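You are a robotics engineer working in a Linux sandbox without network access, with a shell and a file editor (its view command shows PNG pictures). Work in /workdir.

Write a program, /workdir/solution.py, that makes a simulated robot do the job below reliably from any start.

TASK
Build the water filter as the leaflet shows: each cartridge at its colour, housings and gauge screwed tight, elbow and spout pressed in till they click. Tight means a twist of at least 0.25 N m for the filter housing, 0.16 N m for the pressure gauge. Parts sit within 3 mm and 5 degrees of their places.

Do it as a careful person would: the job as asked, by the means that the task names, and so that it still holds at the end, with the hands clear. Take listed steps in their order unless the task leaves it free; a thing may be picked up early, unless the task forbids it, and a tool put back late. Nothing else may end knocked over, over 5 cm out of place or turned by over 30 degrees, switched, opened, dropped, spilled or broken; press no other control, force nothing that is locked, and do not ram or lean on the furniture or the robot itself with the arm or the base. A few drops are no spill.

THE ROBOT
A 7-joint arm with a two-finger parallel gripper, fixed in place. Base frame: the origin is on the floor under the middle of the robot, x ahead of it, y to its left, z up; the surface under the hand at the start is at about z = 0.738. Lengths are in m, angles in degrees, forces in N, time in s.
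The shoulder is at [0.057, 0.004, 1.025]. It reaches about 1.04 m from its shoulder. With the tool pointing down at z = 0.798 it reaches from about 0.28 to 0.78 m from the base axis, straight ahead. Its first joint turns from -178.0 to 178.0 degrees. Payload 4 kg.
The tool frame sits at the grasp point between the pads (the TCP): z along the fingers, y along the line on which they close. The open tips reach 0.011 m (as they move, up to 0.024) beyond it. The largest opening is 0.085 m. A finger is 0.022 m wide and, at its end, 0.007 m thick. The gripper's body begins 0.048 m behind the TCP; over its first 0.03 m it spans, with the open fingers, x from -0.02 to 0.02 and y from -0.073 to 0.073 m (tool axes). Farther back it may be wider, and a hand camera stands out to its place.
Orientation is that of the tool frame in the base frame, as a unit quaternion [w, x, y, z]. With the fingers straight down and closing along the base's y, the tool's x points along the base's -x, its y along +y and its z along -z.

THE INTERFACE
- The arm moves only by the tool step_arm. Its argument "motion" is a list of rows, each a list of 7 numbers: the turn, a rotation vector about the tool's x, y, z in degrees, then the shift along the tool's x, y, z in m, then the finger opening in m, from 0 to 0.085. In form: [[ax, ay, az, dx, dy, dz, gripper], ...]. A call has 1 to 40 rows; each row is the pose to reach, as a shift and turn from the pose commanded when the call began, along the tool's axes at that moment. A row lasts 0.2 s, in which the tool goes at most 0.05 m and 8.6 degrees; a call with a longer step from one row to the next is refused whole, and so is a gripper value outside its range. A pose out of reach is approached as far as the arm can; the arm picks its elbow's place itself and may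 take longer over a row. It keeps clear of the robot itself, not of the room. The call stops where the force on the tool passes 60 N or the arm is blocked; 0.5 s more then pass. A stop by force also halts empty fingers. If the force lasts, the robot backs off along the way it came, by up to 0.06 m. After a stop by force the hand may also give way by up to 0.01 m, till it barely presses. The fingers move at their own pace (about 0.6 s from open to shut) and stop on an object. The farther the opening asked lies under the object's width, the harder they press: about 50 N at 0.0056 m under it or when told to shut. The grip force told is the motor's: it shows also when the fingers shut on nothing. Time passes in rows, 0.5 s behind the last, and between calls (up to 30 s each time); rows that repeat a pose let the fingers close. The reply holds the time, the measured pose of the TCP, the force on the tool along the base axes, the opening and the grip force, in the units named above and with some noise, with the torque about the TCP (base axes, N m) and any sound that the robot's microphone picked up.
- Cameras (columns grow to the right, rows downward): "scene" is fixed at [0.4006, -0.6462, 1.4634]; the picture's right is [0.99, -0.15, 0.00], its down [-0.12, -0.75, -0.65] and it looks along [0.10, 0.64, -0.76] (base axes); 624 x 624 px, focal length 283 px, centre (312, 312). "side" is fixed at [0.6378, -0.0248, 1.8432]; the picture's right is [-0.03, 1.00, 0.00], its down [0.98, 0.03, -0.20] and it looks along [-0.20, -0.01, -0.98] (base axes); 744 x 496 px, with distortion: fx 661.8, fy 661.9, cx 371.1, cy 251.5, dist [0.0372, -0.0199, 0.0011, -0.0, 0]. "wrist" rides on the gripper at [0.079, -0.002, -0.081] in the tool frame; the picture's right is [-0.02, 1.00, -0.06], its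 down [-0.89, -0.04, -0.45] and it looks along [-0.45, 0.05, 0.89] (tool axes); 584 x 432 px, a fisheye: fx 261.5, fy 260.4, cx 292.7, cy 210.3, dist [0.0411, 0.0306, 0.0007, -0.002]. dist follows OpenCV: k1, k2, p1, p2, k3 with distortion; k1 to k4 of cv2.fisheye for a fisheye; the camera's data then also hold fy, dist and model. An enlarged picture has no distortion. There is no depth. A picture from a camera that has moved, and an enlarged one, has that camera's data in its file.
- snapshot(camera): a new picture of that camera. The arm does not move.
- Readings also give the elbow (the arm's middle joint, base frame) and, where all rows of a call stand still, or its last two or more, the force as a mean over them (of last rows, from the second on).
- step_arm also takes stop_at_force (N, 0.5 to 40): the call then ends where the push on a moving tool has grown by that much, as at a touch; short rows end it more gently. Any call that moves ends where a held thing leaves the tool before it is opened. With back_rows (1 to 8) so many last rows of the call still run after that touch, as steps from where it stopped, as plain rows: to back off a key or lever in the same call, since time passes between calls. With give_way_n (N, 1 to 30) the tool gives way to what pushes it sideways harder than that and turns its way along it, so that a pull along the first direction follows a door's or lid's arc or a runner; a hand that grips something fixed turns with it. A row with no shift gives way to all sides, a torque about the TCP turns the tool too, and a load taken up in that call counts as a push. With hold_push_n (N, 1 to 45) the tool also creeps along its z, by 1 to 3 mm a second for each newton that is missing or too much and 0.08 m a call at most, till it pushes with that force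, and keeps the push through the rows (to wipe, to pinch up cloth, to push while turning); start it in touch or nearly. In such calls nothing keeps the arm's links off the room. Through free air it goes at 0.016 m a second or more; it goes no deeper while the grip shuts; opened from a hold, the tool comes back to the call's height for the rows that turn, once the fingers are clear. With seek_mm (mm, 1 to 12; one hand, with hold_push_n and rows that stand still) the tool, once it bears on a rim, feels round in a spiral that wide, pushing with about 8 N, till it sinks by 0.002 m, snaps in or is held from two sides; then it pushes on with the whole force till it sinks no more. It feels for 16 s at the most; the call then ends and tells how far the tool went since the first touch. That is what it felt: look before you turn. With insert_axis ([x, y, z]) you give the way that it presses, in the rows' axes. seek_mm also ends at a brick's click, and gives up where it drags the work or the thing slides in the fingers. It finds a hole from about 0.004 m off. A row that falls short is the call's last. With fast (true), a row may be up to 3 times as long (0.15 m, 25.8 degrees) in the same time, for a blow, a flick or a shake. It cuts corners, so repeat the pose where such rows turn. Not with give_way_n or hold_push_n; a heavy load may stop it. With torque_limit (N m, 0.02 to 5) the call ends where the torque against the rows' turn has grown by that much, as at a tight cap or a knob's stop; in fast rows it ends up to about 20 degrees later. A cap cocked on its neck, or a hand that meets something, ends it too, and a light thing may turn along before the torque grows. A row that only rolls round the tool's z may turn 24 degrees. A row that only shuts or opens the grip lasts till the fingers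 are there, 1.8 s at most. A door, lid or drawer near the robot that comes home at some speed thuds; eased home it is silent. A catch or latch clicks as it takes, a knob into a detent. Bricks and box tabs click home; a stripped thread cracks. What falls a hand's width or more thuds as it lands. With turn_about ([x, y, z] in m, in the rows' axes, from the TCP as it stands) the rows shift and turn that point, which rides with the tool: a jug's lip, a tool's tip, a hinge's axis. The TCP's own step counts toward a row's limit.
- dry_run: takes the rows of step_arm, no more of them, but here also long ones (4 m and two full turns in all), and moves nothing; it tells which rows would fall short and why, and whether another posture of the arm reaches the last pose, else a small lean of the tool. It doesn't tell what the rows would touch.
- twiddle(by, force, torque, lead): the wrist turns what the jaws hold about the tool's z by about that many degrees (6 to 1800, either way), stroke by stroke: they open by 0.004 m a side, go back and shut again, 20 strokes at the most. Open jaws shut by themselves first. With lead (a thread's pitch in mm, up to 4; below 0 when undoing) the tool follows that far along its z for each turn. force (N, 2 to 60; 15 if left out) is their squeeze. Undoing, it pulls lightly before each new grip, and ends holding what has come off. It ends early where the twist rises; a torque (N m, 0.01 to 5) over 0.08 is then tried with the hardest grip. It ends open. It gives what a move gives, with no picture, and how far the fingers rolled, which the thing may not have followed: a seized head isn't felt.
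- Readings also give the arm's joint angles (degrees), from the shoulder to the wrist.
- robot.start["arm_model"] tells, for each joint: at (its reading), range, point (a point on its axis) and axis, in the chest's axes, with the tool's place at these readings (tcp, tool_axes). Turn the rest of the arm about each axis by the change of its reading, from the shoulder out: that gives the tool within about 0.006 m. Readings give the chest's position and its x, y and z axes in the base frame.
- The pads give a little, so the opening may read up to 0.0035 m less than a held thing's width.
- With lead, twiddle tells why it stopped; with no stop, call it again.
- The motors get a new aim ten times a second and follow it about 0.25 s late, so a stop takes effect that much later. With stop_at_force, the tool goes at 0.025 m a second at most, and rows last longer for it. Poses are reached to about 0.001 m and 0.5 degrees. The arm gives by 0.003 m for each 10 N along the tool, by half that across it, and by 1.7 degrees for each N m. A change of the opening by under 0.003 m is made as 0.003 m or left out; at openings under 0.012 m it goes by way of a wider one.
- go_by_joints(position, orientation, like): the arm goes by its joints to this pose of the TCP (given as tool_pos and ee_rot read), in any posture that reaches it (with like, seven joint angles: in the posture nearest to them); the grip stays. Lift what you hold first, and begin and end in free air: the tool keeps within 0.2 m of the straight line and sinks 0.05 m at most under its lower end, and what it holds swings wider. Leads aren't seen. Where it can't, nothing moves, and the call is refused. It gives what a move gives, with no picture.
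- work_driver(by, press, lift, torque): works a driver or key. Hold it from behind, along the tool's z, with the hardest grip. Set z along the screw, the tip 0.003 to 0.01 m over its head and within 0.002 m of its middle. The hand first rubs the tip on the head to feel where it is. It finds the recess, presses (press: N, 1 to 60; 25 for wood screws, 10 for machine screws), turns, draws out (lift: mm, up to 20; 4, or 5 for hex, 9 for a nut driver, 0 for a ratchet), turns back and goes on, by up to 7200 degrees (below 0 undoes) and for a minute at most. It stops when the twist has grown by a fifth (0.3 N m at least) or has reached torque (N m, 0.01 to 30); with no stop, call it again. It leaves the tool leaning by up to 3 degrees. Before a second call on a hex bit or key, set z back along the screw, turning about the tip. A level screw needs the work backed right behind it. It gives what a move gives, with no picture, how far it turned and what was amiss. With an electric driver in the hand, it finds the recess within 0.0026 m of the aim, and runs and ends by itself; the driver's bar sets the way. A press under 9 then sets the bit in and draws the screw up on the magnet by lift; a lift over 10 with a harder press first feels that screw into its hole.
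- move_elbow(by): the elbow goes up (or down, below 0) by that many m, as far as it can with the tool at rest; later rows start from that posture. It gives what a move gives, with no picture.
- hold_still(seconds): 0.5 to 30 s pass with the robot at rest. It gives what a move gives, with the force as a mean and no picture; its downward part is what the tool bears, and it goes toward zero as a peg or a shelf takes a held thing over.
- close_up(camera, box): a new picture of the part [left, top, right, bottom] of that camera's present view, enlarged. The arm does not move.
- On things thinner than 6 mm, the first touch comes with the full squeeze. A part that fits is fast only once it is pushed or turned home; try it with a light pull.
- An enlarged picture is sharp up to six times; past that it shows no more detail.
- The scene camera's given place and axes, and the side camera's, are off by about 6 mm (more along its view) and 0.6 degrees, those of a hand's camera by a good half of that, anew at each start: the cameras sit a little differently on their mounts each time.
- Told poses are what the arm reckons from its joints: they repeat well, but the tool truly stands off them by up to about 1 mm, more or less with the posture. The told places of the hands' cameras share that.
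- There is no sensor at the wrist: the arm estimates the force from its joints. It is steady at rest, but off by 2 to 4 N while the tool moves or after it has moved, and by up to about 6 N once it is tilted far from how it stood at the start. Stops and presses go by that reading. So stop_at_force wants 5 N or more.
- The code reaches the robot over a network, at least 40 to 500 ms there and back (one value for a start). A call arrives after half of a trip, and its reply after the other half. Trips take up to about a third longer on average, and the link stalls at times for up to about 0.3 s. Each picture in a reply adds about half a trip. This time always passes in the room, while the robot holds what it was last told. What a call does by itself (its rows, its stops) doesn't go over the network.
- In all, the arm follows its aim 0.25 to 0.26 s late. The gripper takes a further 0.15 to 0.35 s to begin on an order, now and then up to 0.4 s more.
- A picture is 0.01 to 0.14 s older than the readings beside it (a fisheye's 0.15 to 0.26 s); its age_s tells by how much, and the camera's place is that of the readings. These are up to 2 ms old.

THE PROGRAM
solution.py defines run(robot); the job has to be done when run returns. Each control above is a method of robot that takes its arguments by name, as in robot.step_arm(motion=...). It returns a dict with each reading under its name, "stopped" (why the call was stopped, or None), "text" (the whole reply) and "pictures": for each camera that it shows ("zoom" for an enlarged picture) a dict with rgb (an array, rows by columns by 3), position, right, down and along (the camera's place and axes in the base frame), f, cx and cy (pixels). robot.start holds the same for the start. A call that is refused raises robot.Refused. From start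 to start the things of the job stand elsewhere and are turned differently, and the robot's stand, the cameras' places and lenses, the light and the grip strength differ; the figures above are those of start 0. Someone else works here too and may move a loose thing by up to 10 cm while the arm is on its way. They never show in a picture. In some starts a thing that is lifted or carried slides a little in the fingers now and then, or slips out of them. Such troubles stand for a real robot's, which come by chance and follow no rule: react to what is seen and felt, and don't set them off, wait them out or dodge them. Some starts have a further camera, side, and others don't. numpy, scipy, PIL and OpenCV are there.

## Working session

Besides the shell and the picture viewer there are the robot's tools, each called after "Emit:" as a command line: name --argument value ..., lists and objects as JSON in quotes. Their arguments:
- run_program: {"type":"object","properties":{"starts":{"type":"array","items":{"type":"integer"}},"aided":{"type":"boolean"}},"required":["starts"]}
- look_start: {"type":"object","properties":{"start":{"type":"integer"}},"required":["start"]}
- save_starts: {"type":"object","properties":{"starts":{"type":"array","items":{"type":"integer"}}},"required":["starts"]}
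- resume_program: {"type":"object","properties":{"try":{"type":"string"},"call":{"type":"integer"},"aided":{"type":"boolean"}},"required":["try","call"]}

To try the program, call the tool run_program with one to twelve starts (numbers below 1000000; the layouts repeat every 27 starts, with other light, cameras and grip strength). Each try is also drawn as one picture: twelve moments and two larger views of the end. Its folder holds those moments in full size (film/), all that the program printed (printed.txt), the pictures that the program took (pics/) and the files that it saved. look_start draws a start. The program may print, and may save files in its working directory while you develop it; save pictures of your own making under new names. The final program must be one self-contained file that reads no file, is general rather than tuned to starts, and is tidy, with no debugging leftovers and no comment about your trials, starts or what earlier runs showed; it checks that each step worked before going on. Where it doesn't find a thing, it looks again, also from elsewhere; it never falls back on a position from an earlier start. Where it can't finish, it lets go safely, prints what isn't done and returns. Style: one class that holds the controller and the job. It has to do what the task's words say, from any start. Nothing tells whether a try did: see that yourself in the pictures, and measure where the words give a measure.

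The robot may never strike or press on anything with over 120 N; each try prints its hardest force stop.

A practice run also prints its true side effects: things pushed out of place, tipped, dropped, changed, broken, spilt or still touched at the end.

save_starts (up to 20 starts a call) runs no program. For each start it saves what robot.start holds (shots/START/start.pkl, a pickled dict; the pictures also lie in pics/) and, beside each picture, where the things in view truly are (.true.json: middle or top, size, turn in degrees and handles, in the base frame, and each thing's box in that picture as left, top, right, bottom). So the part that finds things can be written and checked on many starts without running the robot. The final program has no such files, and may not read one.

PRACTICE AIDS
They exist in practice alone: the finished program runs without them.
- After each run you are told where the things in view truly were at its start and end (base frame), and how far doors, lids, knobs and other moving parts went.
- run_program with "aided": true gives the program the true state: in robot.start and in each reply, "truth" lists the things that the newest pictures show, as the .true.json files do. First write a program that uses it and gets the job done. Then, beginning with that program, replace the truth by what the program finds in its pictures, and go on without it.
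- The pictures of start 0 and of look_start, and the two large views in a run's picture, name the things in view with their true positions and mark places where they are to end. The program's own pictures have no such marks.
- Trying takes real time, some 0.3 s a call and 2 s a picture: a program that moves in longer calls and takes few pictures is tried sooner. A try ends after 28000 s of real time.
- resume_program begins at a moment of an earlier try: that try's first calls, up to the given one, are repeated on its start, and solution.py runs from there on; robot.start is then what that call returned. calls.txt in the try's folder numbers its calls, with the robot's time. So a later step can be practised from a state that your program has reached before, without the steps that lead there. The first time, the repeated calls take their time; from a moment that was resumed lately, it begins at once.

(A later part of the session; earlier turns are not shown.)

```bash
cd /workdir && cat src/b_vision.py
```

```text
# ---------------------------------------------------------------------------------------------- seeing

def project(view, points):
    local = (np.asarray(points) - view.pose[:3, 3]) @ view.pose[:3, :3]
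    if view.fisheye is None:
        plane = local[..., :2] / np.maximum(local[..., 2:], 0.005)
    else:
        off_axis = np.arctan2(norm(local[..., :2]), local[..., 2]).clip(0, 1.6)[..., None]
        plane = unit(local[..., :2]) * off_axis * np.polyval([*view.fisheye[::-1], 1], off_axis ** 2)
    return plane * view.focal + view.centre


def make_view(picture, tool, gap, mount, load=None):
    """A picture of the wrist camera with its corrected pose and a mask of what gripper and load leave free."""
    told = shift(picture["position"])
    told[:3, :3] = np.transpose([picture["right"], picture["down"], picture["along"]])
    rgb = cv2.GaussianBlur(picture["rgb"].astype(np.float32) / 255, (0, 0), 0.8)
    total = rgb.sum(2) + 0.12
    blue = 2 * (rgb[..., 2] - rgb[..., 0]) / total
    view = Record(pose=told @ mount, focal=np.array([picture["f"], picture.get("fy", picture["f"])]),
                  centre=np.array([picture["cx"], picture["cy"]]) - 0.5,
                  fisheye=picture["dist"] if picture.get("model") == "fisheye" else None,
                  channels={"rgb": rgb, "light": rgb.mean(2), "blue": blue, "navy": blue - 0.2 * np.log(total),
                            "red": 2 * (rgb[..., 0] + rgb[..., 2] - 2 * rgb[..., 1]) / total})
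    rows, columns = np.indices(total.shape)
    free = np.ones(total.shape, np.float32)
    if view.fisheye is not None:
        free[np.hypot(columns - view.centre[0], rows - view.centre[1]) > 1.15 * view.focal[0]] = 0
    for corners in finger_solids(gap) + ([apply(load.pose, points) for points in load.shape.corners] if load else []):
        cv2.fillConvexPoly(free, cv2.convexHull(project(view, apply(tool, corners)).astype(np.int32)), 0)
    view.free = cv2.erode(free, np.ones((9, 9)), borderValue=0)
    return view


def sample(image, pixels, method=cv2.INTER_LINEAR):
    """The image's values at an array of pixel positions."""
    grid = pixels.astype(np.float32)
    return cv2.remap(image, grid, None, method) if grid.ndim == 3 else cv2.remap(image, grid[None], None, method)[0]


def pixel_size(view, point):
    return norm(point - view.pose[:3, 3]) / view.focal[0]


def walk_outline(corners, flat, spacing):
    """Evenly spaced points on a solid's outline in a projection `flat`, and the outward normals there."""
    first = cv2.convexHull(flat.astype(np.float32), returnPoints=False)[:, 0]
    second = np.roll(first, -1)
    sides = flat[second] - flat[first]
    marks = np.r_[0, np.cumsum(norm(sides) + 1e-9)]
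    count = int(np.clip(marks[-1] / spacing, 6, 200))
    steps = (np.arange(count) + 0.5) * marks[-1] / count
    side = np.searchsorted(marks, steps) - 1
    share = ((steps - marks[side]) / np.diff(marks)[side])[:, None]
    return corners[first[side]] * (1 - share) + corners[second[side]] * share, unit(sides[side, ::-1] * (1, -1))


def outline(thing, flatten, eye, spacing):
    """Points of the thing (own frame) where its outline shows from an eye, their normals and materials."""
    shape, eye = thing.shape, apply(inverse(thing.pose), eye)
    pieces = [(*walk_outline(corners, flatten(apply(thing.pose, corners)), spacing), index)
              for index, corners in enumerate(shape.corners)
              if shape.materials[index] and (np.ptp(corners[:, 2]) or abs(unit(eye - corners[0])[2]) > 0.3)]
    points, normals = (np.vstack([piece[k] for piece in pieces]) for k in (0, 1))
    owner = np.concatenate([np.full(len(piece[0]), piece[2]) for piece in pieces])[:, None]
    materials = np.array(shape.materials, str)
    leaves = pierce(shape, points, eye, -0.5 * MM)
    tones = np.where(np.isin(materials, BLUES), "blue", materials)
    hides = (leaves > MM) | ((leaves > -0.04) & (tones[owner] == tones))
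    shown = ~(hides & (owner != np.arange(len(materials)))).any(1) | (thing.kind == "ring")
    return points[shown], normals[shown], materials[owner[shown, 0]]


def is_hidden(points, eye, things, blue=False):
    """Which points lie behind one of the things, or are blue and lie before a blue piece of one."""
    hidden = np.zeros(len(points), bool)
    for thing in things:
        if (norm(np.cross(middle_of(thing) - points, unit(eye - points))) < thing.shape.radius).any():
            back = inverse(thing.pose)
            leaves = pierce(thing.shape, apply(back, points), apply(back, eye), 0.5 * MM)
            hidden |= (leaves > 3 * MM).any(1) | blue & np.isfinite(leaves[:, np.isin(thing.shape.materials, BLUES)]).any(1)
    return hidden


def match_edges(view, thing, reach, others):
    """Looks for the picture's edges within `reach` (m) of the thing's outline."""
    eye, size = view.pose[:3, 3], pixel_size(view, middle_of(thing))
    points, normals, materials = outline(thing, lambda world: project(view, world), eye, max(3, 1.5 * MM / size))
    world = apply(thing.pose, points)
    pixels = project(view, world)
    shown = (sample(view.free, pixels) > 0.99) & ~is_hidden(world, eye, others, np.isin(materials, BLUES))
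    if shown.sum() < 6:
        return None
    points, normals, materials, pixels = points[shown], normals[shown], materials[shown], pixels[shown]
    span = min(max(reach / size, 2), 60)
    offsets = np.arange(-np.ceil(span) - 1, np.ceil(span) + 1.1, 0.5)
    steps = np.zeros((len(points), len(offsets) - 2))
    for material in set(materials):
        channel, sign = EDGES.get(material, ANY_EDGE)
        mine = materials == material
        lines = pixels[mine, None] + offsets[:, None] * normals[mine, None]
        profile = sample(view.channels[channel], lines, cv2.INTER_CUBIC)
        fall = profile[:, :-2] - profile[:, 2:]
        steps[mine] = (sign * fall if sign else norm(fall)) * sample(view.free, lines)[:, 1:-1]
    before, here, after, offsets = steps[:, :-2], steps[:, 1:-1], steps[:, 2:], offsets[2:-2]
    peaks = np.where((here >= before) & (here >= after), here, 0).clip(0)
    best = (np.arange(len(points)), np.argmax(np.sqrt(peaks) * np.exp(-0.5 * (offsets / span) ** 2), 1))
    bend = np.minimum(before[best] - 2 * here[best] + after[best], -1e-6)
    found = offsets[best[1]] + 0.25 * np.clip((before[best] - after[best]) / bend, -2, 2)
    return Record(view=view, points=points, normals=normals, materials=materials, size=size, span=span, offset=found,
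                  target=(pixels * normals).sum(1) + found, strength=peaks[best] ** 2 / (peaks[best] ** 2 + 0.015 ** 2))


def agreement(view_matches):
    """From 0 to 1: how much of the outline lies on clear edges, with every material given its say."""
    if not view_matches:
        return 0.0
    hits = np.concatenate([m.strength * np.exp(-0.5 * (m.offset / max(0.6, 0.5 * MM / m.size)) ** 2)
                           for m in view_matches])
    materials = np.concatenate([m.materials for m in view_matches])
    groups = [hits[materials == material] for material in set(materials)]
    weights = [np.sqrt(len(group)) for group in groups]
    return float(np.average([group.mean() for group in groups], weights=weights) * len(hits) / (len(hits) + 5))


def fit(views, thing, slack, reaches, others=(), pivot=None, calibrate=False):
    """Moves the thing until its outline lies on the edges in all views.

    `slack` is how far it may be off (mm, degrees) along and about the axes of the pose `pivot`, or else the room's
    axes through its middle. `reaches` is how far edges are looked for in each round (mm).
    With `calibrate`, its scale and the camera's seat on the hand are fitted too.
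    """
    sigma = np.r_[np.multiply(slack[:3], MM), slack[3:], calibrate * np.array([0.04, 4 * MM, 4 * MM, 9 * MM, .4, .4, .4])]
    basis = np.diag(sigma)[sigma > 0]
    pivot = shift(middle_of(thing)) if pivot is None else pivot
    in_pivot = inverse(pivot) @ thing.pose

    def unpack(state):
        values = state @ basis
        return (pivot @ shift(values[:3]) @ turn(values[3:6], 1) @ in_pivot, thing.scale * (1 + values[6]),
                shift(values[7:10]) @ turn(values[10:], 1))

    def match(state, reach):
        pose, scale, mount = unpack(state)
        moved = make_thing(thing.kind, pose, scale) if calibrate else changed(thing, pose=pose)
        pairs = [(view, match_edges(changed(view, pose=view.pose @ mount), moved, reach * MM, others)) for view in views]
        return changed(moved, mount=mount), [changed(m, view=view, points=m.points / scale) for view, m in pairs if m]

    def misfit(state, matches):
        pose, scale, mount = unpack(state)
        return np.concatenate([(project(changed(m.view, pose=m.view.pose @ mount), apply(pose, m.points * scale))
                                * m.normals).sum(1) - m.target for m in matches])

    state, eye = np.zeros(len(basis)), np.eye(len(basis))
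    for reach in reaches:
        matches = match(state, reach)[1]
        if not matches:
            break
        trust = np.concatenate([m.strength / max(1.0, 0.6 * MM / m.size) ** 2 * min(1, 30 / len(m.points)) for m in matches])
        spans = np.concatenate([np.full(len(m.points), m.span) for m in matches])
        errors = misfit(state, matches)
        slopes = np.array([misfit(state + 0.001 * step, matches) - errors for step in eye]).T / 0.001
        change = np.zeros(len(basis))
        for width in (1, 1, 0.6, 0.6, 0.4, 0.4, 0.4, 0.4):
            weights = trust / (1 + ((errors + slopes @ change) / (width * spans)) ** 2) ** 2
            change = -np.linalg.solve(slopes.T @ (slopes * weights[:, None]) + eye, slopes.T @ (weights * errors) + state)
        state = state + change
    fitted, matches = match(state, 1.5)
    return changed(fitted, score=agreement(matches), matches=matches)


def make_map(views, low, high, cell):
    """A piece of the table, seen from above; its layers of edges are made when they are asked for."""
    return Record(views=views, low=np.array(low[:2]), cell=cell, layers={},
                  size=(np.ceil(np.subtract(high, low)[:2] / cell / 4) * 4).astype(int))


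def edge_layer(chart, height, channel):
    """The edges on which the views agree at one height, as complex numbers that hold their directions."""
    if (height, channel) not in chart.layers:
        xs, ys = np.meshgrid(*[low + (np.arange(0, size, 4) + 1.5) * chart.cell for low, size in zip(chart.low, chart.size)])
        points = np.dstack([xs, ys, np.full_like(xs, height)])
        edges, weights = 0, 0.02
        for view in chart.views:
            pixels = cv2.resize(project(view, points).astype(np.float32), None, fx=4, fy=4)
            steep = cv2.resize(unit(view.pose[:3, 3] - points)[..., 2].astype(np.float32), None, fx=4, fy=4)
            weight = cv2.erode(sample(view.free, pixels), np.ones((3, 3))) * steep ** 6
            blur = 0.35 * chart.cell / pixel_size(view, points.mean((0, 1)))
            flat = sample(cv2.GaussianBlur(view.channels[channel], (0, 0), blur), pixels)
            slope = (cv2.Sobel(flat, -1, 1, 0) + 1j * cv2.Sobel(flat, -1, 0, 1)) / 8
            if channel == "rgb":
                slope = (slope ** 2).sum(2)
                edges = edges + weight * slope / (abs(slope) + 0.04 ** 2)
            else:
                edges = edges - weight * slope / np.hypot(abs(slope), 0.05)
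            weights = weights + weight
        chart.layers[height, channel] = (edges / weights).astype(np.complex64)
    return chart.layers[height, channel]


def propose(chart, thing, count, others=()):
    """Slides and turns the thing's outline from above over the map; gives it at the places that match best."""
    middle = middle_of(thing) * (1, 1, 0)
    thing = changed(thing, pose=shift(-middle) @ thing.pose)
    spacing = max(2, thing.shape.radius / chart.cell / 10)
    points, normals, materials = outline(thing, lambda world: world[:, :2] / (50 - world[:, 2:]) * 50 / chart.cell,
                                         50 * Z, spacing)
    points = apply(thing.pose, points)
    spots, normals = points[:, :2] @ (1, 1j) / chart.cell, normals @ (1, 1j)
    border = int(abs(spots).max()) + 2
    keys = [(round(z / chart.cell / 2) * chart.cell * 2, EDGES_FROM_ABOVE.get(material, ANY_EDGE)[0])
            for z, material in zip(points[:, 2], materials)]
    layers = {key: np.pad(edge_layer(chart, *key), border) for key in set(keys)}
    layers = {key: (layer.real.copy(), layer.imag.copy()) for key, layer in layers.items()}
    signs = np.array([EDGES_FROM_ABOVE.get(material, ANY_EDGE)[1] for material in materials])
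    shares = np.array([np.sum(materials == material) ** -0.5 for material in materials])
    width, height = chart.size
    best, best_yaw = np.zeros((2, height, width), np.float32)
    is_round = thing.kind in ROUND and abs(thing.pose[2, 2]) > 0.99
    for yaw in np.linspace(0, 360, 1 if is_round else int(2.5 * border), endpoint=False):
        spin = np.exp(1j * np.radians(yaw))
        wanted = np.where(signs, signs * normals * spin, (normals * spin) ** 2) * shares / shares.sum()
        total = np.zeros((height, width), np.float32)
        for key, spot, direction in zip(keys, np.round(spots * spin) + border * (1 + 1j), wanted):
            window = np.s_[int(spot.imag):int(spot.imag) + height, int(spot.real):int(spot.real) + width]
            cv2.scaleAdd(layers[key][0][window], direction.real, total, total)
            cv2.scaleAdd(layers[key][1][window], direction.imag, total, total)
        best_yaw[total > best] = yaw
        best = np.maximum(best, total)
    rows, columns = np.nonzero((best == cv2.dilate(best, np.ones((5, 5)))) & (best > 0.1))
    peaks = (changed(thing, hint=float(score), pose=shift([*(chart.low + chart.cell * np.array([column, row])), 0])
                     @ turn(Z, best_yaw[row, column]) @ thing.pose)
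             for score, row, column in sorted(zip(best[rows, columns], rows, columns), reverse=True))
    return list(islice((peak for peak in peaks if is_possible(peak, others)), count))


def is_possible(thing, others):
    """Whether the thing is within the work area and not inside another one."""
    offset = (middle_of(thing) - SHOULDER)[:2]
    if thing.kind == "leaflet" and angle(thing.pose[:2, 1], offset) > 70:
        return False
    cores = apply(thing.pose, [corners.mean(0) for corners in thing.shape.corners] + [thing.shape.middle])
    depths = -distance_to(thing, cores)
    return 0.2 < norm(offset) < 1.05 and not any(
        np.mean(distance_to(other, cores) < depths / 2) > 0.3 or distance_to(thing, middle_of(other)) < 0
        for other in others if other.kind != "ring" or thing.kind == "ring")


def visibility(view, thing, others):
    """The share of a thing that neither the gripper nor other things hide in a view."""
    points = apply(thing.pose, thing.shape.skin[::5])
    return np.mean(sample(view.free, project(view, points)) * ~is_hidden(points, view.pose[:3, 3], others))


def best_views(views, thing, others, count=4):
    """The views that show the thing most fully and from nearest by."""
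    return sorted(views, key=lambda view: -visibility(view, thing, others) ** 2 / pixel_size(view, middle_of(thing)))[:count]


def resting(kind, attitude, floor, scale):
    """The thing as it lies in an attitude on a level surface."""
    lowest = apply(attitude, make_thing(kind, attitude, scale).shape.cloud)[:, 2].min()
    return make_thing(kind, shift((floor - lowest) * Z) @ attitude, scale)


def attitudes(kind):
    """The ways in which a thing can lie on a level surface."""
    upright, lying, inverted = np.eye(4), turn(Y, 90), turn(Y, 180)
    return {"cartridge": [upright, lying], "housing": [upright, lying @ turn(Z, 45)],
            "gauge": [upright, lying, turn(Y, 56), inverted],
            "elbow": [turn(X, 90 * side) @ turn(Z, 9 * side) for side in (1, -1)],
            "spout": [turn(Y, 92.5 * side) for side in (1, -1)]}.get(kind, [upright])


def odd_attitudes(kind):
    """Attitudes all round, for a thing that leans on another."""
    if kind in ROUND:
        return [turn(Y, tilt) for tilt in range(0, 91 if kind in ("ring", "cartridge") else 181, 15)]
    if kind == "spout":
        return [turn(Y, tilt) @ turn(Z, spin) for tilt in range(56, 129, 12) for spin in (0, 25, -25, 180, 155, 205)]
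    return [turn(Y, tilt) @ turn(Z, spin) for tilt in range(30, 151, 20) for spin in range(0, 360, 30)]


def settle(views, guesses, others):
    """Fits each guess in the views that show it best; gives the distinct results, the most credible first."""
    fitted = []
    for guess in guesses:
        chosen = best_views(views, guess, others)
        for spin in (0, 45, 90, 135) if guess.kind == "housing" else (0,):
            thing = fit(chosen, changed(guess, pose=guess.pose @ turn(Z, spin)), guess.slack, (7, 5, 3, 2, 1.5), others)
            thing.score *= min(1, np.mean([visibility(view, thing, others) for view in chosen[:2]]) / 0.25)
            fitted.append(thing)
    return distinct(sorted(fitted, key=doubt))


def doubt(thing):
    return -thing.score * np.sqrt(thing.hint)


def distinct(things):
    """Leaves out the things that overlap one before them."""
    kept = []
    for thing in things:
        if is_possible(thing, kept) and all(norm(middle_of(thing) - middle_of(other)) > 0.03 for other in kept):
            kept.append(thing)
    return kept


def colour_at(views, points):
    """How warm and how light the pictures are at these points, measured against each picture as a whole."""
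    def in_view(view):
        pixels = project(view, points)
        blue, light = (np.median(sample(view.channels[channel], pixels)) for channel in ("blue", "light"))
        return 2 * blue, np.log((light + 0.02) / np.median(view.channels["light"][view.free > 0]))
    return np.median([in_view(view) for view in views], axis=0)


def colour_of(views, part):
    return colour_at(views, apply(part.pose, 0.7 * part.shape.skin + 0.3 * part.shape.middle))
```

```bash
cd /workdir && cat src/c_plan.py
```

```text
# ---------------------------------------------------------------------------------------------- reaching

UPPER_ARM, FOREARM, WRIST_TO_TCP = 0.4208, 0.3144, 0.3097
JOINT_LIMITS = np.array([(-93, 93), (-10, 120), (-65, 65), (14, 140), (-166, 166), (-112, 112), (-166, 166)])
LEVERS = np.array([3, 3, 2, 2, 1.5, 1.5, 0.5])  # roughly how far each joint moves the hand, one against the other
HAND_DOWN = turn(Y, 180)
ROOMY = 0.03
BODY_RADIUS = 0.17  # nearer to the shoulder than this, the hand meets the robot itself
WORK_RADIUS = 0.85  # farther from it than this, there may be walls and things that aren't modelled


def pinch(leans, contact, past, width, bearings=None, across=Y):
    """A kind of grip, in the part's frame and in mm.

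    The fingers close `across` the part at the point `contact`, where it has that `width`, and their tips reach `past`
    it. The hand may lean about the closing line, and stand at the `bearings` round the part's axis (None for any).
    """
    frame = turn(unit(np.cross(Y, across)), angle(Y, across))
    return [Record(frame=frame @ turn(Y, lean), contact=np.array(contact), past=past, width=width, bearings=bearings,
                   cost=min(angle(across, Y) / 10, 1.5)) for lean in leans]


GRIPS = {
    "ring": [grip for tilt in (0, -25, 25) for grip in pinch([0], (0, 25.5, 2), 1.8, 7, across=turn(X, tilt)[:3, 1])],
    "cartridge": pinch(range(0, 91, 15), 85 * Z, 9, 37) + pinch((105, 120, 135), 50 * Z, 9, 37),
    "housing": pinch([0], 105 * Z, 12, 53.6) + pinch((20, 35, 45, 60, 75, 90), 92 * Z, 10, 53.6)
    + pinch((105, 120, 135), 55 * Z, 10, 53.6),
    "gauge": pinch((0, 180), 31 * Z, 5, 40) + pinch(range(15, 91, 15), 31 * Z, 7, 40)
    + pinch([120], 24 * Z, 6.5, 40) + pinch((135, 150), 21.5 * Z, 10.5, 40),
    "elbow": pinch(range(-30, 31, 15), (4, 0, 33), 8, 17.5, range(-22, 23, 11))
    + pinch([45], 11 * Z, 0, 17.5) + pinch([60], 14.5 * Z, 2.5, 17.5) + pinch((75, 90), 16.5 * Z, 5, 17.5)
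    + pinch(range(60, 136, 15), 22 * Z, 4, 17.5)
    + [grip for x in (-5, 0, 6) for grip in pinch((-9, 9, 171, 189), (x, 0, 22.3), 6, 44.6, [0], across=Z)]
    + [grip for z in (29, 34.5, 40) for grip in pinch((-90, 90), (-11.5, 0, z), 6, 40.7, [0], across=X)],
    "spout": pinch((0, 25), 124 * Z, 10, 9, (-90, 90)) + pinch([50], 95 * Z, 8, 9)
    + pinch([45], 38 * Z, 0, 18) + pinch([60], 40 * Z, 3, 18) + pinch((90, 120), 42 * Z, 5, 18),
}


def tool_pose(joints):
    a, b, c, d, e, f, g = joints
    return (shift(SHOULDER) @ turn(Z, a) @ turn(Y, b) @ turn(Z, -c) @ shift(UPPER_ARM * Z) @ turn(Y, d) @ turn(Z, -e)
            @ shift(FOREARM * Z) @ turn(Y, f) @ turn(Z, 180 - g) @ shift(WRIST_TO_TCP * Z))


def postures(tool):
    """Joint angles, with the elbow up or nearly so, that put the tool at a pose."""
    wrist = apply(tool, -WRIST_TO_TCP * Z) - SHOULDER
    span, along = norm(wrist), unit(wrist)
    if not 0.2 < span < UPPER_ARM + FOREARM:
        return []
    foot = (span ** 2 + UPPER_ARM ** 2 - FOREARM ** 2) / (2 * span)
    rise = np.sqrt(UPPER_ARM ** 2 - foot ** 2) * unit(Z - along * along[2])
    found = []
    for swivel in (0, -25, 25):
        elbow = foot * along + apply(turn(along, swivel), rise)
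        a, b, d = heading(elbow), angle(elbow, Z), angle(elbow, wrist - elbow)
        upper = turn(Z, a) @ turn(Y, b)
        c = heading(upper[:3, :3].T @ (wrist - elbow))
        hand = (upper @ turn(Z, c) @ turn(Y, d))[:3, :3].T @ tool[:3, :3]
        found += [(a, b, -c, d, -heading(side * hand[:, 2]), side * angle(hand[:, 2], Z), heading(side * hand[2]))
                  for side in (1, -1)]
    return [joints for joints in np.array(found) if np.all((JOINT_LIMITS[:, 0] < joints) & (joints < JOINT_LIMITS[:, 1]))]


def strain(joints):
    """How awkward a posture is: elbow swung aside, wrist twisted, joints near their limits."""
    margins = abs(JOINT_LIMITS - joints[:, None]).min(1)
    return abs(joints) @ (0, 0, 0.015, 0, 0.003, 0, 0.002) + np.exp(-margins / 8).sum()


def follow(joints, poses):
    """The postures that carry on from one through nearby poses, as far as there are any."""
    chain = [joints]
    for pose in poses:
        nearest = min(postures(pose), key=lambda other: norm(other - chain[-1]), default=None)
        if nearest is None or abs(nearest - chain[-1]).max() > 45:
            break
        chain.append(nearest)
    return chain[1:]


def easiest_posture(poses):
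    """The posture at the first pose from which the others are reached most easily, and its strain."""
    chains = [[joints, *follow(joints, poses[1:])] for joints in postures(poses[0])]
    return min(((chain[0], max(map(strain, chain))) for chain in chains if len(chain) == len(poses)),
               key=lambda option: option[1], default=(None, np.inf))


def raised(joints, height):
    """A posture like this one with the tool higher up; where the arm is too short for that, the shoulder lifts it."""
    if height <= 0:
        return joints
    straight_up = follow(joints, [shift(part * Z) @ tool_pose(joints) for part in (height / 2, height)])
    return straight_up[1] if len(straight_up) == 2 else raised(joints, height - 0.04) - (0, 3, 0, 0, 0, 0, 0)


def halfway(start, end):
    """A posture about midway between two, in which the wrist isn't stretched straight."""
    return max((start + share * (end - start) for share in (0.5, 0.35, 0.65)), key=lambda joints: min(abs(joints[5]), 20))


def hops(start, end):
    """Cuts a move by the joints into pieces in which the tool neither dips nor swings wide."""
    track = np.array([tool_pose(joints)[:3, 3] for joints in np.linspace(start, end, 9)])
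    dip = track[[0, -1], 2].min() - track[:, 2].min()
    if dip < 0.02 and norm(track - np.linspace(track[0], track[-1], 9)).max() < 0.13:
        return [end]
    return hops(start, halfway(start, end)) + hops(halfway(start, end), end)


def flips_askew(start, end):
    """Whether the wrist goes through its straight position with the forearm twisted, which a loaded arm may refuse."""
    return start[5] * end[5] < 0 and abs(start[4] + (end[4] - start[4]) * start[5] / (start[5] - end[5])) > 35


def waypoints(start, goal):
    """Postures that a path may lead through, each with a toll: drawn in, over the ends, and scattered round them."""
    middle, dice = halfway(start, goal), np.random.default_rng(0)
    points = [(np.r_[middle[0], shoulder, 0, 100, middle[4:]], 100 - shoulder) for shoulder in (32, 12)]
    for end in (start, goal):
        points += [(raised(end, height), 100 * height) for height in (0.05, 0.1, 0.16, 0.23, 0.32)]
        points += [(joints, 30) for joints in follow(end, [tool_pose(end) @ shift(-0.06 * Z)])]
        points += [(np.r_[end[0], shoulder, 0, 108, 0, bend, np.clip(end[4] + end[6], -160, 160)], 100 - shoulder)
                   for shoulder in (24, 12) for bend in (-12, 12)]
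        points += [((end + spread * dice.normal((0, -1, 0, 0, 0, 0, 0))).clip(*JOINT_LIMITS.T), 150)
                   for spread in np.geomspace(2, 30, 25)]
    return points


def find_path(start, goal, is_clear):
    """The legs of the shortest chain of postures that are all clear, or None; legs are only tested when they are wanted."""
    passable = [(joints, toll) for joints, toll in waypoints(start, goal) if is_clear(joints, joints)]
    nodes, tolls = map(np.array, zip((start, 1), (goal, 1), *passable))
    lengths = norm((nodes - nodes[:, None]) * LEVERS / 3) + tolls
    while True:
        before, chain = dijkstra(lengths, indices=0, return_predecessors=True)[1], [1]
        if before[1] < 0:
            return None
        while chain[0]:
            chain.insert(0, before[chain[0]])
        blocked = next(((a, b) for a, b in zip(chain, chain[1:]) if not is_clear(nodes[a], nodes[b])), None)
        if blocked is None:
            return list(zip(nodes[chain], nodes[chain[1:]]))
        lengths[blocked] = np.inf


def outreach(spheres, poses):
    """How near to the shoulder's upright axis the spheres get, and how far from it."""
    radii = np.array([norm((apply(pose, spheres[:, :3]) - SHOULDER)[:, :2]) for pose in poses])
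    return (radii - spheres[:, 3]).min(), (radii + spheres[:, 3]).max()


def pad_points(gap):
    """Points on both finger pads, in the tool frame."""
    ys = [side * (gap / 2 / MM + depth) for side in (1, -1) for depth in (0, 7.5)]
    return box((-11, -5.5, 0, 5.5, 11), ys, tip_reach(gap) / MM - np.arange(0, 38, 6)) * MM


def hand_spheres(gap, camera):
    """The hand, its camera and the wrist as rows of x, y, z and radius in the tool frame."""
    half, tip = gap / 2 / MM, tip_reach(gap) / MM
    joint = (half + 26, tip - 50)
    links = [(8, np.linspace((half + 6, tip - 34), joint, 3)), (8, np.linspace(joint, (61, -75), 5)),
             (8, np.linspace((62, -85), (35, -90), 3)), (14, np.linspace((half + 8, tip - 46), (13, -80), 4))]
    fingers = [(front * x, side * y, z, 8) for x, line in links for y, z in line for front in (1, -1) for side in (1, -1)]
    body = [(0, 15, -78, 24), (0, -15, -78, 24), (0, 0, -112, 44), (0, 0, -140, 46), (0, 0, -310, 60),
            *[(0, 0, z, 52) for z in range(-175, -300, -30)], *[(68, y, -147, 24) for y in (-30, 0, 30)],
            (55, 0, -110, 22), (*camera / MM, 30)]
    backs = [(*point, 0) for point in box((-7, 0, 7), (-half - 12.5, half + 12.5), tip - np.arange(9, 30, 6))]
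    return np.vstack([np.pad(pad_points(gap), ((0, 0), (0, 1))), np.array(backs + fingers + body) * MM])


def clearances(spheres, poses, obstacles, table):
    """The least distance of the spheres, at each pose (columns), from the table and each obstacle (rows)."""
    points = np.array([apply(pose, spheres[:, :3]) for pose in poses])
    radii = np.broadcast_to(spheres[:, 3], points.shape[:2])
    rows = [(points[..., 2] - radii - table).min(1)]
    for thing in obstacles:
        room = (abs(apply(inverse(thing.pose), points) - thing.shape.middle) - thing.shape.half).max(-1) - radii
        near = room < ROOMY
        if near.any():
            room[near] = distance_to(thing, points[near]) - radii[near]
        rows.append(room.min(1))
    return np.minimum(rows, ROOMY)


def crowding(spheres, poses, obstacles, table):
    """A cost that grows as the spheres come near things and is infinite where they touch."""
    room = clearances(spheres, poses, obstacles, table).min(1)
    return np.inf if room.min() < 0.3 * MM else 2 * np.exp(-room[1:] / 0.005).sum()


def grips_on(part, table):
    """All ways to take the part, each with the tool's pose in the part's frame."""
    upward = heading(part.pose[2, :3])
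    for (index, style), roll in product(enumerate(GRIPS[part.kind]), (0, 180)):
        width = style.width * MM * part.scale
        for bearing in style.bearings or upward + np.arange(0, 360, 15):
            local = (turn(Z, bearing) @ shift(style.contact * MM * part.scale) @ style.frame @ HAND_DOWN @ turn(Z, roll)
                     @ shift((style.past * MM - tip_reach(width)) * Z))
            tool = part.pose @ local
            askew = abs(tool[2, 1]) - 0.4 * (part.kind == "ring")
            if tool[2, 2] < -0.2 and askew < 0.3:
                too_deep = max(0, table + 0.8 * MM - apply(tool, pad_points(width))[:, 2].min()) / -tool[2, 2]
                if too_deep < 4 * MM:
                    yield Record(local=local @ shift(-too_deep * Z), width=width, family=(index, roll),
                                 cost=style.cost + too_deep / 0.005 + 4 * (askew > 0.2))


def hides_own_foot(part, eye):
    """Whether, from an eye in the part's frame, its foot lies behind the rest of it."""
    if part.kind == "spout":
        return angle(eye[:2], -Y[:2]) < 25
    return part.kind in ("cartridge", "housing") and norm(eye[:2]) < 0.055


def slant(tool):
    """A cost for the tool's lean from straight down."""
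    return (angle(tool[:3, 2], -Z) / 60) ** 2
```

```bash
cd /workdir && sed -n 1,480p src/d_job.py
```

```text
# ---------------------------------------------------------------------------------------------- the job

# Heights of a part's foot over the table, in nominal mm: where it first comes to rest in its seat, and when home.
SEATED = {"ring": (34, 34), "cartridge": (34, 34), "housing": (49.7, 37.2), "gauge": (44.3, 39.7),
          "elbow": (37.6, 35.5), "spout": (35.1, 33.1)}
STEMS = {"gauge": 13, "elbow": 15.5, "spout": 18}
TWIST = {"housing": (0.42, 0.58), "gauge": (0.29, 0.44)}  # N m: the least that is accepted, and what is aimed for
STAND_OFF = 0.045
SEEN, SURE = 0.4, 0.55  # agreement of outline and picture from which a thing counts as seen, and as beyond doubt


class FilterBuilder:
    """Controls the arm and builds the filter. A step that goes wrong raises RuntimeError and is begun anew."""

    def __init__(self, robot):
        self.robot = robot
        self.reading = robot.start
        self.aim = self.tool
        self.opening = 0.085
        self.sounds = ""
        self.mount = np.eye(4)
        self.lens = make_view(robot.start["pictures"]["wrist"], self.tool, self.gap, self.mount)
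        self.camera = inverse(self.tool) @ self.lens.pose
        self.table = 0.738
        self.base = None
        self.things = []
        self.held = None
        self.last_held_at = None
        self.mirages = []
        self.grip_family = None
        self.failed_grips = []
        self.surveys = 0
        self.table_area = None
        self.seats = [Record(kind=kind, at=at, part=None, colour=None) for kind in PARTS
                      for at in ([PORTS[kind]] if kind in PORTS else sorted(BOSSES, key=lambda at: abs(at[0])))]

    # ------------------------------------------------------------------ the arm

    @property
    def tool(self):
        pose = shift(self.reading["tool_pos"])
        pose[:3, :3] = Rotation.from_quat(np.roll(self.reading["ee_rot"], -1)).as_matrix()
        return pose

    @property
    def joints(self):
        return np.array(self.reading["joint angles"])

    @property
    def gap(self):
        return self.reading["finger_gap"]

    def step(self, rows, **options):
        """Runs rows of turn and shift at the present opening; tells whether they were stopped."""
        reply = self.robot.step_arm(motion=[[*map(float, row), float(self.opening)] for row in rows], **options)
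        self.note(reply, self.aim @ shift(rows[-1][3:]) @ turn(rows[-1][:3], 1))
        return reply["stopped"] is not None

    def note(self, reply, aim):
        """Takes in a reply, and keeps track of the commanded pose from which the next rows count."""
        self.reading = reply
        self.aim = self.tool if reply["stopped"] else aim
        self.sounds += str(reply.get("heard") or "")
        if self.held:
            self.last_held_at = np.r_[self.tool[:2, 3], self.table + 0.03]
            if self.gap < 0.4 * self.held.width or "left the tool" in str(reply["stopped"]):
                kind, self.held = self.held.kind, None
                raise RuntimeError(f"the {kind} slipped out of the fingers")

    def pause(self):
        self.note(self.robot.hold_still(seconds=0.5), self.aim)

    def set_fingers(self, opening):
        self.opening = min(opening, 0.085)
        self.step([np.zeros(6)])

    def way_to(self, target):
        step = inverse(self.aim) @ target
        return np.r_[rotation_vector(step), step[:3, 3]]

    def short_of(self, target):
        """How far the tool has yet to go along its axis to a pose."""
        return (inverse(self.tool) @ target)[2, 3]

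    def move(self, target, pace=0.02, **options):
        """Goes straight to a pose."""
        way = self.way_to(target)
        count = int(max(norm(way[:3]) / 8, norm(way[3:]) / pace)) + 1
        if self.step(np.linspace(0, way, count + 1)[1:], **options):
            raise RuntimeError(f"a move was stopped: {self.reading['stopped']}")
        lag = self.way_to(self.tool)
        if norm(self.reading["force"]) < 7 and (norm(lag[:3]) > 0.9 or norm(lag[3:]) > 1.4 * MM):
            self.aim = self.tool

    def align(self, target):
        """Goes straight to a pose and corrects what is left over."""
        for _ in range(3):
            way = self.way_to(target)
            if norm(way[:3]) > 0.2 or norm(way[3:]) > 0.2 * MM:
                self.move(target)

    def feel(self, target, again=True):
        """Goes straight to a pose, the last bit slowly; tells whether a touch stopped it.

        The jolt of setting off can pass for a touch, so a stop right at the beginning has to come twice.
        """
        way, start = self.way_to(target), self.tool[:3, 3]
        length = norm(way[3:])
        left = np.r_[np.arange(0, 6 * MM, MM), np.arange(6 * MM, 0.17, 5 * MM)]
        touched = self.step(np.outer(1 - left[left < length][::-1] / length, way), stop_at_force=8)
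        return self.feel(target, False) if touched and again and norm(self.tool[:3, 3] - start) < MM else touched

    def swing(self, joints, retries=2):
        """Goes to a posture by the joints, in halves where that is refused; tells whether it got there."""
        pose = tool_pose(joints)
        orientation = np.roll(Rotation.from_matrix(pose[:3, :3]).as_quat(), 1).tolist()
        try:
            reply = self.robot.go_by_joints(position=pose[:3, 3].tolist(), orientation=orientation, like=joints.tolist())
        except self.robot.Refused:
            return retries > 0 and all(self.swing(stop, retries - 1) for stop in (halfway(self.joints, joints), joints))
        self.note(reply, pose)
        if reply["stopped"]:
            raise RuntimeError(f"a move was stopped: {reply['stopped']}")
        return True

    def obstacles(self, but=None):
        """All known things, leaving out one and, with a ring that lies on it, the rest."""
        support = "rest" if but and self.lies_on_rest(but) else None
        return [thing for thing in (self.base, *self.things) if thing and thing is not but and thing.kind != support]

    def lies_on_rest(self, thing):
        return thing.kind == "ring" and thing.pose[2, 3] > self.table + 0.01

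    def hand(self, gap):
        return hand_spheres(gap, self.camera[:3, 3])

    def loaded_hand(self):
        load = [np.pad(apply(self.held.pose, self.held.shape.skin), ((0, 0), (0, 1)))] if self.held else []
        return np.vstack([self.hand(self.gap), *load])

    def route(self, goal, wary):
        """The postures along a low path that keeps hand and load well clear, or failing that just clear."""
        spheres, ends = self.loaded_hand(), [tool_pose(self.joints), tool_pose(goal)]
        end_room = clearances(spheres, ends, self.obstacles(), self.table).min(0) - 2 * MM
        inmost, outmost = outreach(spheres, ends)

        @lru_cache(maxsize=None)
        def room_and_need(first, last):
            count = int(max(abs(np.subtract(last, first)) * LEVERS) / 4) + 2
            poses = np.array([tool_pose(joints) for joints in np.linspace(first, last, count)])
            near, far = outreach(spheres, poses)
            if near < min(BODY_RADIUS, inmost - 0.03) or far > max(WORK_RADIUS, outmost + 0.03):
                return -np.inf, 0
            need = np.min([room + 0.1 * norm((poses - end)[:, :3, 3]) for room, end in zip(end_room, ends)], axis=0)
            return clearances(spheres, poses, self.obstacles(), self.table).min(0), np.minimum(need, 0.025)

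        def is_clear(caution, first, last):
            room, need = room_and_need(tuple(first), tuple(last))
            return np.all(room >= np.minimum(need, caution * need)) and not (wary and flips_askew(first, last))

        paths = (find_path(self.joints, goal, partial(is_clear, caution)) for caution in (0.9, 0.5, 0.15))
        legs = next(filter(None, paths), None)
        if legs is None:
            raise RuntimeError("there is no clear path")
        return [joints for leg in legs for joints in hops(*leg)]

    def travel(self, goal):
        """Goes to a posture round all obstacles, by a warier route if the first is refused."""
        if not any(all(map(self.swing, self.route(goal, wary))) for wary in (False, True)):
            raise RuntimeError("the arm finds no way to its next place")

    # ------------------------------------------------------------------ looking

    def picture(self, points=None, of_load=False):
        """A view from where the hand is: all of it, or enlarged round some points."""
        self.pause()
        if points is None:
            reply = self.robot.snapshot(camera="wrist")
        else:
            lens = changed(self.lens, pose=self.tool @ self.camera @ self.mount)
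            size, scale = np.array(lens.free.shape[::-1]), pixel_size(lens, points.mean(0))
            pixels = project(lens, points).clip(0, size)
            half = np.clip(max(np.ptp(pixels, axis=0).max() / 2 + 0.02 / scale, 0.055 / scale), 48, 190)
            centre = np.clip((pixels.min(0) + pixels.max(0)) / 2, half, size - half)
            reply = self.robot.close_up(camera="wrist", box=np.r_[centre - half, centre + half].astype(int).tolist())
        picture, = reply["pictures"].values()
        return make_view(picture, self.tool, self.gap, self.mount, None if of_load else self.held)

    def viewpoint(self, target, bearing, lean, distance, roll=0):
        """The tool's pose that looks at a point past the fingers; the bearing counts from straight outward."""
        sight = turn(Z, heading(target - SHOULDER)) @ turn(turn(Z, bearing)[:3, 1], -lean) @ turn(Z, 180 + roll) @ HAND_DOWN
        return shift(target) @ sight @ shift(-distance * Z) @ turn(Y, 10) @ shift(-self.camera[:3, 3])

    def look_round(self, thing, count=2):
        """Enlarged views of a thing from clearly different sides, where least hides it."""
        target, others, views = middle_of(thing), self.obstacles(but=thing), []
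        points = apply(thing.pose, thing.shape.skin)
        options = []
        for bearing, lean, distance in product(range(0, 360, 45), (18, 35, 48), (0.26, 0.36)):
            tool = self.viewpoint(target, bearing, lean, distance)
            joints, cost = easiest_posture([tool])
            if cost < np.inf and clearances(self.loaded_hand(), [tool], [thing, *others], self.table).min() >= ROOMY:
                eye = apply(tool, self.camera[:3, 3])
                cost += 4 * np.mean(is_hidden(points[::7], eye, others)) + 5 * distance + lean / 60
                options.append((cost, joints, eye))
        while options and len(views) < count:
            _, joints, eye = min(options, key=lambda option: option[0] + abs(option[1] - self.joints).max() / 150)
            if self.attempt(self.travel, joints):
                views.append(self.picture(points))
            options = [option for option in options if angle(option[2] - target, eye - target) > 32]
        if not views:
            raise RuntimeError(f"there is no place to look at the {thing.kind} from")
        return views

    def sweep(self, radius, lean, bearings):
        """Wide views along an arc high over the table.

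        After a setback there are also enlarged ones of where a part may have fallen, and after more, of all below.
        """
        views = []
        for bearing in bearings:
            eye = shift((*SHOULDER[:2], self.table + 0.45)) @ turn(Z, bearing) @ shift(radius * X)
            joints, cost = easiest_posture([eye @ turn(Y, -lean) @ turn(X, 180) @ shift(-self.camera[:3, 3])])
            if cost < np.inf:
                self.travel(joints)
                views.append(self.picture())
                below = eye[:3, 3] - 0.42 * Z
                if self.failed_grips and self.last_held_at is not None and norm(self.last_held_at - below) < 0.3:
                    views.append(self.picture(self.last_held_at + 0.17 * CIRCLE))
                elif len(self.failed_grips) > 1:
                    views.append(self.picture(below + 0.17 * CIRCLE))
        return views

    def find_base(self, offset=0):
        """Finds the base, looking from further places if need be; gives the views."""
        views = []
        for radius, bearings in ((0.55, (40, 5, -30)), (0.66, (-20, 20, 60)), (0.47, (60, 20, -20))):
            views += self.sweep(radius, 15, np.add(bearings, offset))
            chart = make_map(views, (0.1, -0.6), (1.0, 0.8), 0.006)
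            models = [self.base] if self.base else [make_thing("base", shift(self.table * Z), scale)
                                                    for scale in (0.92, 0.95, 0.98, 1.01, 1.04, 1.07)]
            fits = [fit(views, guess, (10, 10, 8, 0.3, 0.3, 5), (12, 8, 6, 4, 3, 2), calibrate=not self.base)
                    for model in models for guess in propose(chart, model, 2)]
            best = max(fits, key=lambda base: base.score, default=None)
            if best and best.score > 0.5:
                self.base = best
                return views
        raise RuntimeError("the base isn't in sight")

    def calibrate(self, views):
        """Measures the kit's scale, the table's height and the camera's seat on the empty base."""
        self.base = fit(views, self.base, (10, 10, 10, 0.1, 0.1, 3), (12, 8, 6, 4, 2, 1.5, 1), calibrate=True)
        self.table = self.base.pose[2, 3]
        self.mount = self.mount @ self.base.mount
        for view in views:
            view.pose = view.pose @ self.base.mount

    def study_base(self, wide_views):
        """Calibrates on close views of the base and reads the colour of each cartridge's place."""
        views = []
        for stand in ((0, 28, 0.42, 0), (70, 30, 0.3, -20), (0, 5, 0.28, -100), (0, 12, 0.36, 150), (-70, 30, 0.3, 30)):
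            tool = self.viewpoint(middle_of(self.base), *stand)
            joints, cost = easiest_posture([tool])
            if cost < np.inf and clearances(self.hand(self.gap), [tool], self.obstacles(), self.table).min() >= ROOMY:
                self.travel(joints)
                views.append(self.picture(apply(self.base.pose, self.base.shape.cloud)))
        self.calibrate(views + wide_views)
        for seat in self.open_seats("cartridge"):
            label = box((-10, 0, 10), (-2, 2), (0,)) + LABELS[BOSSES.index(seat.at)]
            seat.colour = colour_at(views, apply(self.base.pose, label * MM * self.base.scale))

    def survey(self):
        """Looks over the whole table, from other places each time, and finds all that is on it."""
        self.set_fingers(0.085)
        offset = (0, 8, -8, 4, -4)[self.surveys % 5]
        self.surveys += 1
        views = self.find_base(offset)
        bearing = heading(middle_of(self.base) - SHOULDER) + offset
        views += self.sweep(0.70, 22, bearing + np.array([-45, -25, -5, 15, 35]))
        views += self.sweep(0.45, 12, bearing + np.array([40, 10, -20, -50]))
        if self.table_area is None:
            self.calibrate(views)
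            self.take_stock(views, ("leaflet",))
            self.study_base(views)
        self.take_stock(views, ("leaflet", "block", "housing", "cartridge", "ring", "elbow", "spout", "gauge"))

    def depth_in_area(self, point):
        """How far a point lies inside the piece of the table that the kit was laid out on."""
        return 0 if self.table_area is None else cv2.pointPolygonTest(self.table_area, tuple(map(float, point[:2])), True)

    def take_stock(self, views, kinds):
        """Finds, of each kind, as many things as aren't mounted yet."""
        charts = {cell: make_map(views, (0.05, -0.7), (1.15, 0.95), cell) for cell in (0.003, 0.006)}
        known, self.things = self.things, self.things_of("rest")
        for kind in kinds:
            count = len(self.open_seats(kind)) if kind in PARTS else 1
            if count:
                chart = charts[0.006 if kind == "leaflet" else 0.003]
                self.things += self.find(kind, count, chart, self.obstacles(), known)
            if kind == "ring":
                self.note_layout()
        for cartridge in self.things_of("cartridge"):
            cartridge.colour = colour_of(best_views(views, cartridge, self.obstacles(but=cartridge), 3), cartridge)

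    def note_layout(self):
        """The seal rest lies under the row of rings, and between the things that are clearly seen there is table."""
        spots = np.array([middle_of(ring) for ring in self.things if self.lies_on_rest(ring)])
        if len(spots) == PARTS["ring"] and not self.things_of("rest"):
            along = np.linalg.svd(spots - spots.mean(0))[2][0]
            pose = shift((*spots.mean(0)[:2], self.table)) @ turn(Z, heading(along))
            self.things.append(make_thing("rest", pose, self.base.scale))
        if self.table_area is None:
            seen = [self.base, *(thing for thing in self.things if thing.score > SEEN)]
            corners = np.vstack([apply(thing.pose, thing.shape.cloud) for thing in seen])
            self.table_area = cv2.convexHull(corners[:, :2].astype(np.float32))

    @property
    def next_kind(self):
        return next((seat.kind for seat in self.seats if seat.part is None), None)

    def things_of(self, kind):
        return [thing for thing in self.things if thing.kind == kind]

    def open_seats(self, kind):
        return [seat for seat in self.seats if seat.kind == kind and seat.part is None]

    def spot_on(self, holder, at, height):
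        """The upright pose at nominal coordinates on the base or the block."""
        return holder.pose @ shift(np.array([*at, height]) * MM * holder.scale)

    def usual_guesses(self, kind, chart, others):
        """Where a thing of this kind may be: on the table or the rest, in a hole of the block or in its seat."""
        scale, count = self.base.scale, 8 if chart.size.max() > 200 else 3
        floors = (0, REST_TOP) if kind == "ring" else (0,)
        lying = [guess for attitude, floor in product(attitudes(kind), floors)
                 for guess in propose(chart, resting(kind, attitude, self.table + floor * MM, scale), count, others)]
        holes = [self.spot_on(block, at, BLOCK_TOP - STEMS[kind])
                 for block in self.things_of("block") for at in BLOCK_HOLES if kind in STEMS]
        if kind == self.next_kind:
            holes += [self.spot_on(self.base, seat.at, z) for seat in self.open_seats(kind) for z in set(SEATED[kind])]
        low, high = chart.low, chart.low + chart.size * chart.cell
        tilt = {"ring": 8, "spout": 3}.get(kind, 1.5)
        return lying + [changed(make_thing(kind, hole @ turn(Z, yaw) @ turn(X, 3 * (kind == "spout")), scale),
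                                slack=(3, 3, 2, tilt, tilt, 10), hint=0.4 if kind == "gauge" else 0.6)
                        for hole in holes if np.all((low < hole[:2, 3]) & (hole[:2, 3] < high))
                        for yaw in range(0, 360, 360 if kind in ROUND else 15)]

    def odd_guesses(self, kind, views, others, spot, reach):
        """Where round a spot a thing may be that has fallen onto or against another."""
        chart, scale, guesses = make_map(views, spot - reach - 0.08, spot + reach + 0.08, 0.002), self.base.scale, []
        models = [resting(kind, attitude, self.table + floor * MM * scale, scale)
                  for attitude, floor in product(odd_attitudes(kind), (0, REST_TOP, PLATE_TOP, PORT_TOP))]
        for guess in sorted((guess for model in models for guess in propose(chart, model, 6, others)),
                            key=lambda guess: 0.1 * norm(middle_of(guess) - spot) / reach - guess.hint):
            if len(guesses) < 40 and sum(norm(middle_of(guess) - middle_of(other)) < reach / 7 for other in guesses) < 4:
                guesses.append(guess)
        guesses += [make_thing(kind, self.spot_on(self.base, seat.at, 45) @ turn(axis, 20), scale)
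                    for seat in self.open_seats(kind) for axis in CIRCLE[::8]]
        return [changed(guess, slack=(5, 5, 8, 10, 10, 10)) for guess in guesses]

    def find(self, kind, count, chart, others, known, near=None):
        """The most credible things of a kind on a map; odd poses count only where they fit clearly better."""
        def best_of(guesses, others):
            for guess, (mirage_kind, place) in product(guesses, self.mirages):
                guess.hint *= 0.5 if mirage_kind == kind and norm(middle_of(guess) - place) < 0.02 else 1
            guesses = [changed(guess, hint=guess.hint * min(1, 1.3 + 3 * self.depth_in_area(middle_of(guess))))
                       for guess in guesses if self.depth_in_area(middle_of(guess)) > -0.3
                       and (near is None or norm(middle_of(guess) - near) < 0.04)]
            filled = [seat for seat in self.seats if seat.kind == kind and seat.part is not None]
            return [thing for thing in settle(chart.views, guesses, others)
                    if all(self.offset_from(seat, thing).aside > 12 for seat in filled)]

        again = [changed(thing) for thing in known if thing.kind == kind]
        found = best_of(again + self.usual_guesses(kind, chart, others), others)[:count]
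        limit = 0.72 if kind == "ring" else SURE
        sure = [thing for thing in found if thing.score > limit]
        spot, reach = (self.last_held_at, 0.1 + 0.05 * len(self.failed_grips)) if near is None else (near, 0.04)
        if len(sure) == count or kind != self.next_kind or spot is None:
            return found
        doubtful = [thing for thing in found if thing.score <= limit]
        odd = best_of(self.odd_guesses(kind, chart.views, others + sure, spot, reach), others + sure)
        rivals = sorted(doubtful + [changed(thing, score=thing.score - 0.08) for thing in odd],
                        key=lambda thing: doubt(thing) / (1 + norm(middle_of(thing) - spot)))
        return distinct(sure + rivals)[:count]

    def examine(self, part):
        """Measures a part anew from two sides."""
        views, middle = self.look_round(part), middle_of(part)
        chart = make_map(views, middle - 0.12, middle + 0.12, 0.002)
        found = self.find(part.kind, 1, chart, self.obstacles(but=part), [part], middle)
        if not found or found[0].score < SEEN:
            self.mirages.append((part.kind, middle))
            raise RuntimeError(f"the {part.kind} isn't where it was seen")
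        part.pose, part.score, part.colour = found[0].pose, found[0].score, colour_of(views, found[0])
        if part.kind == "cartridge" and part.pose[2, 2] < 0.2 and part.pose[:3, 2] @ (middle - SHOULDER) > 0:
            part.pose = part.pose @ shift(2 * part.shape.middle) @ turn(Y, 180)

    def glance(self, thing, slack, reaches=(5, 3, 2, 1.5), least=SEEN):
        """Fits a thing to one view from where the hand is, and takes over the pose if it fits well enough."""
        corners = apply(thing.pose, thing.shape.cloud)
        fitted = fit([self.picture(corners)], thing, slack, reaches, self.obstacles(but=thing))
        if fitted.score > least:
            thing.pose, thing.score = fitted.pose, fitted.score
        return Record(seen=fitted.score > least, in_view=sum(len(match.points) for match in fitted.matches) > 80,
                      unmoved=fitted.score > 0.33 and norm(apply(fitted.pose, thing.shape.cloud) - corners).max() < 3 * MM)

    def glance_at_base(self):
        return self.glance(self.base, (4, 4, 0.7, 0.1, 0.1, 2), (10, 7, 5, 3, 2, 1.5, 1), SURE)

    def check_base(self):
        """Corrects the base's pose, from other places if it doesn't show well from here."""
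        base = self.glance_at_base()
        if base.in_view and not base.seen:
            self.find_base()

    def base_has_moved(self):
        """Corrects the base's pose; tells whether its place is in view without it."""
        base = self.glance_at_base()
        return base.in_view and not (base.seen or base.unmoved)

    def load(self):
        """The held part, posed in the room."""
        return changed(self.held, pose=self.tool @ self.held.pose)

    def measure_load(self):
        """Sees how the held part sits between the fingers, where it may have slid or swivelled.

        One view tells little about depth, so a small shift along the line of sight is hardly believed.
        """
        load, pads = self.load(), self.tool @ shift((tip_reach(self.gap) - 0.009) * Z)
        views, others = [self.picture(apply(load.pose, load.shape.skin), of_load=True)], self.obstacles()
        axis = X if load.kind == "ring" else Y

        def slip(thing):
            return inverse(pads) @ thing.pose @ inverse(load.pose) @ pads

        def merit(thing):
            return thing.score - 0.004 * (norm(slip(thing)[:3, 3]) / MM + norm(rotation_vector(slip(thing))))

        def loose_fits(guesses, reaches):
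            fits = [fit(views, guess, (4, 0.7, 4, 1 + 7 * axis[0], 8, 5), reaches, others, pads) for guess in guesses]
            return sorted(fits, key=merit, reverse=True)

        best = fit(views, load, (0.8, 0.7, 0.7, 0.8, 2, 3), (4, 3, 2, 1.5, 1), others, pads)
        if best.score < 0.75:
            guesses = [changed(load, pose=pads @ turn(axis, swivel) @ shift(slide * MM) @ inverse(pads) @ load.pose)
                       for slide, swivel in product(box((-12, -5, 0, 5, 12), [0], (0, 10)), (0, -10, 10, -25, 25))]
            slid = loose_fits(loose_fits(guesses, (7, 5, 3, 2))[:8], (4, 3, 2, 1.5, 1))[0]
            way, sight = pads[:3, :3] @ slip(slid)[:3, 3], unit((pads - views[0].pose)[:3, 3])
            if merit(slid) > best.score + 0.1:
                best = changed(slid, pose=shift(-0.7 * (norm(way) < 7 * MM) * (way @ sight) * sight) @ slid.pose)
        if best.score > 0.3:
            self.held.pose = inverse(self.tool) @ best.pose

    # ------------------------------------------------------------------ choosing grips and places

    def free_spots(self):
        """A few places on the table with much room round them."""
        spots = np.array([(x, y, self.table + 0.015) for x in np.arange(0.2, 0.8, 0.02) for y in np.arange(-0.6, 0.8, 0.02)
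                          if self.depth_in_area((x, y)) > 0.04])
        room = np.min([distance_to(thing, spots) for thing in self.obstacles()], axis=0)
        merit = np.minimum(room, 0.13) - 0.3 * abs(norm((spots - SHOULDER)[:, :2]) - 0.58)
        chosen = []
        for index in np.argsort(-merit):
            if all(norm(spots[index] - other) > 0.12 for other, _ in chosen) and len(chosen) < 3:
                chosen.append((spots[index], room[index]))
        return chosen

    def seat_berth(self, seat):
        """A berth says where a part is put down, how high a rim stands there, and from how high it is lowered.

        Elbow and spout are let go a little early, lest they click before they are turned the right way.
        """
        rim = self.spot_on(self.base, seat.at, PORT_TOP)[2, 3]
        foot = SEATED[seat.kind][0] + 4 * (seat.kind not in ROUND)
        above = SEATED["cartridge"][0] + 115 if seat.kind == "housing" else PORT_TOP + 28
        return Record(pose=self.spot_on(self.base, seat.at, foot), rim=rim, cost=0, seat=seat,
                      hover=self.spot_on(self.base, seat.at, above)[2, 3])
```

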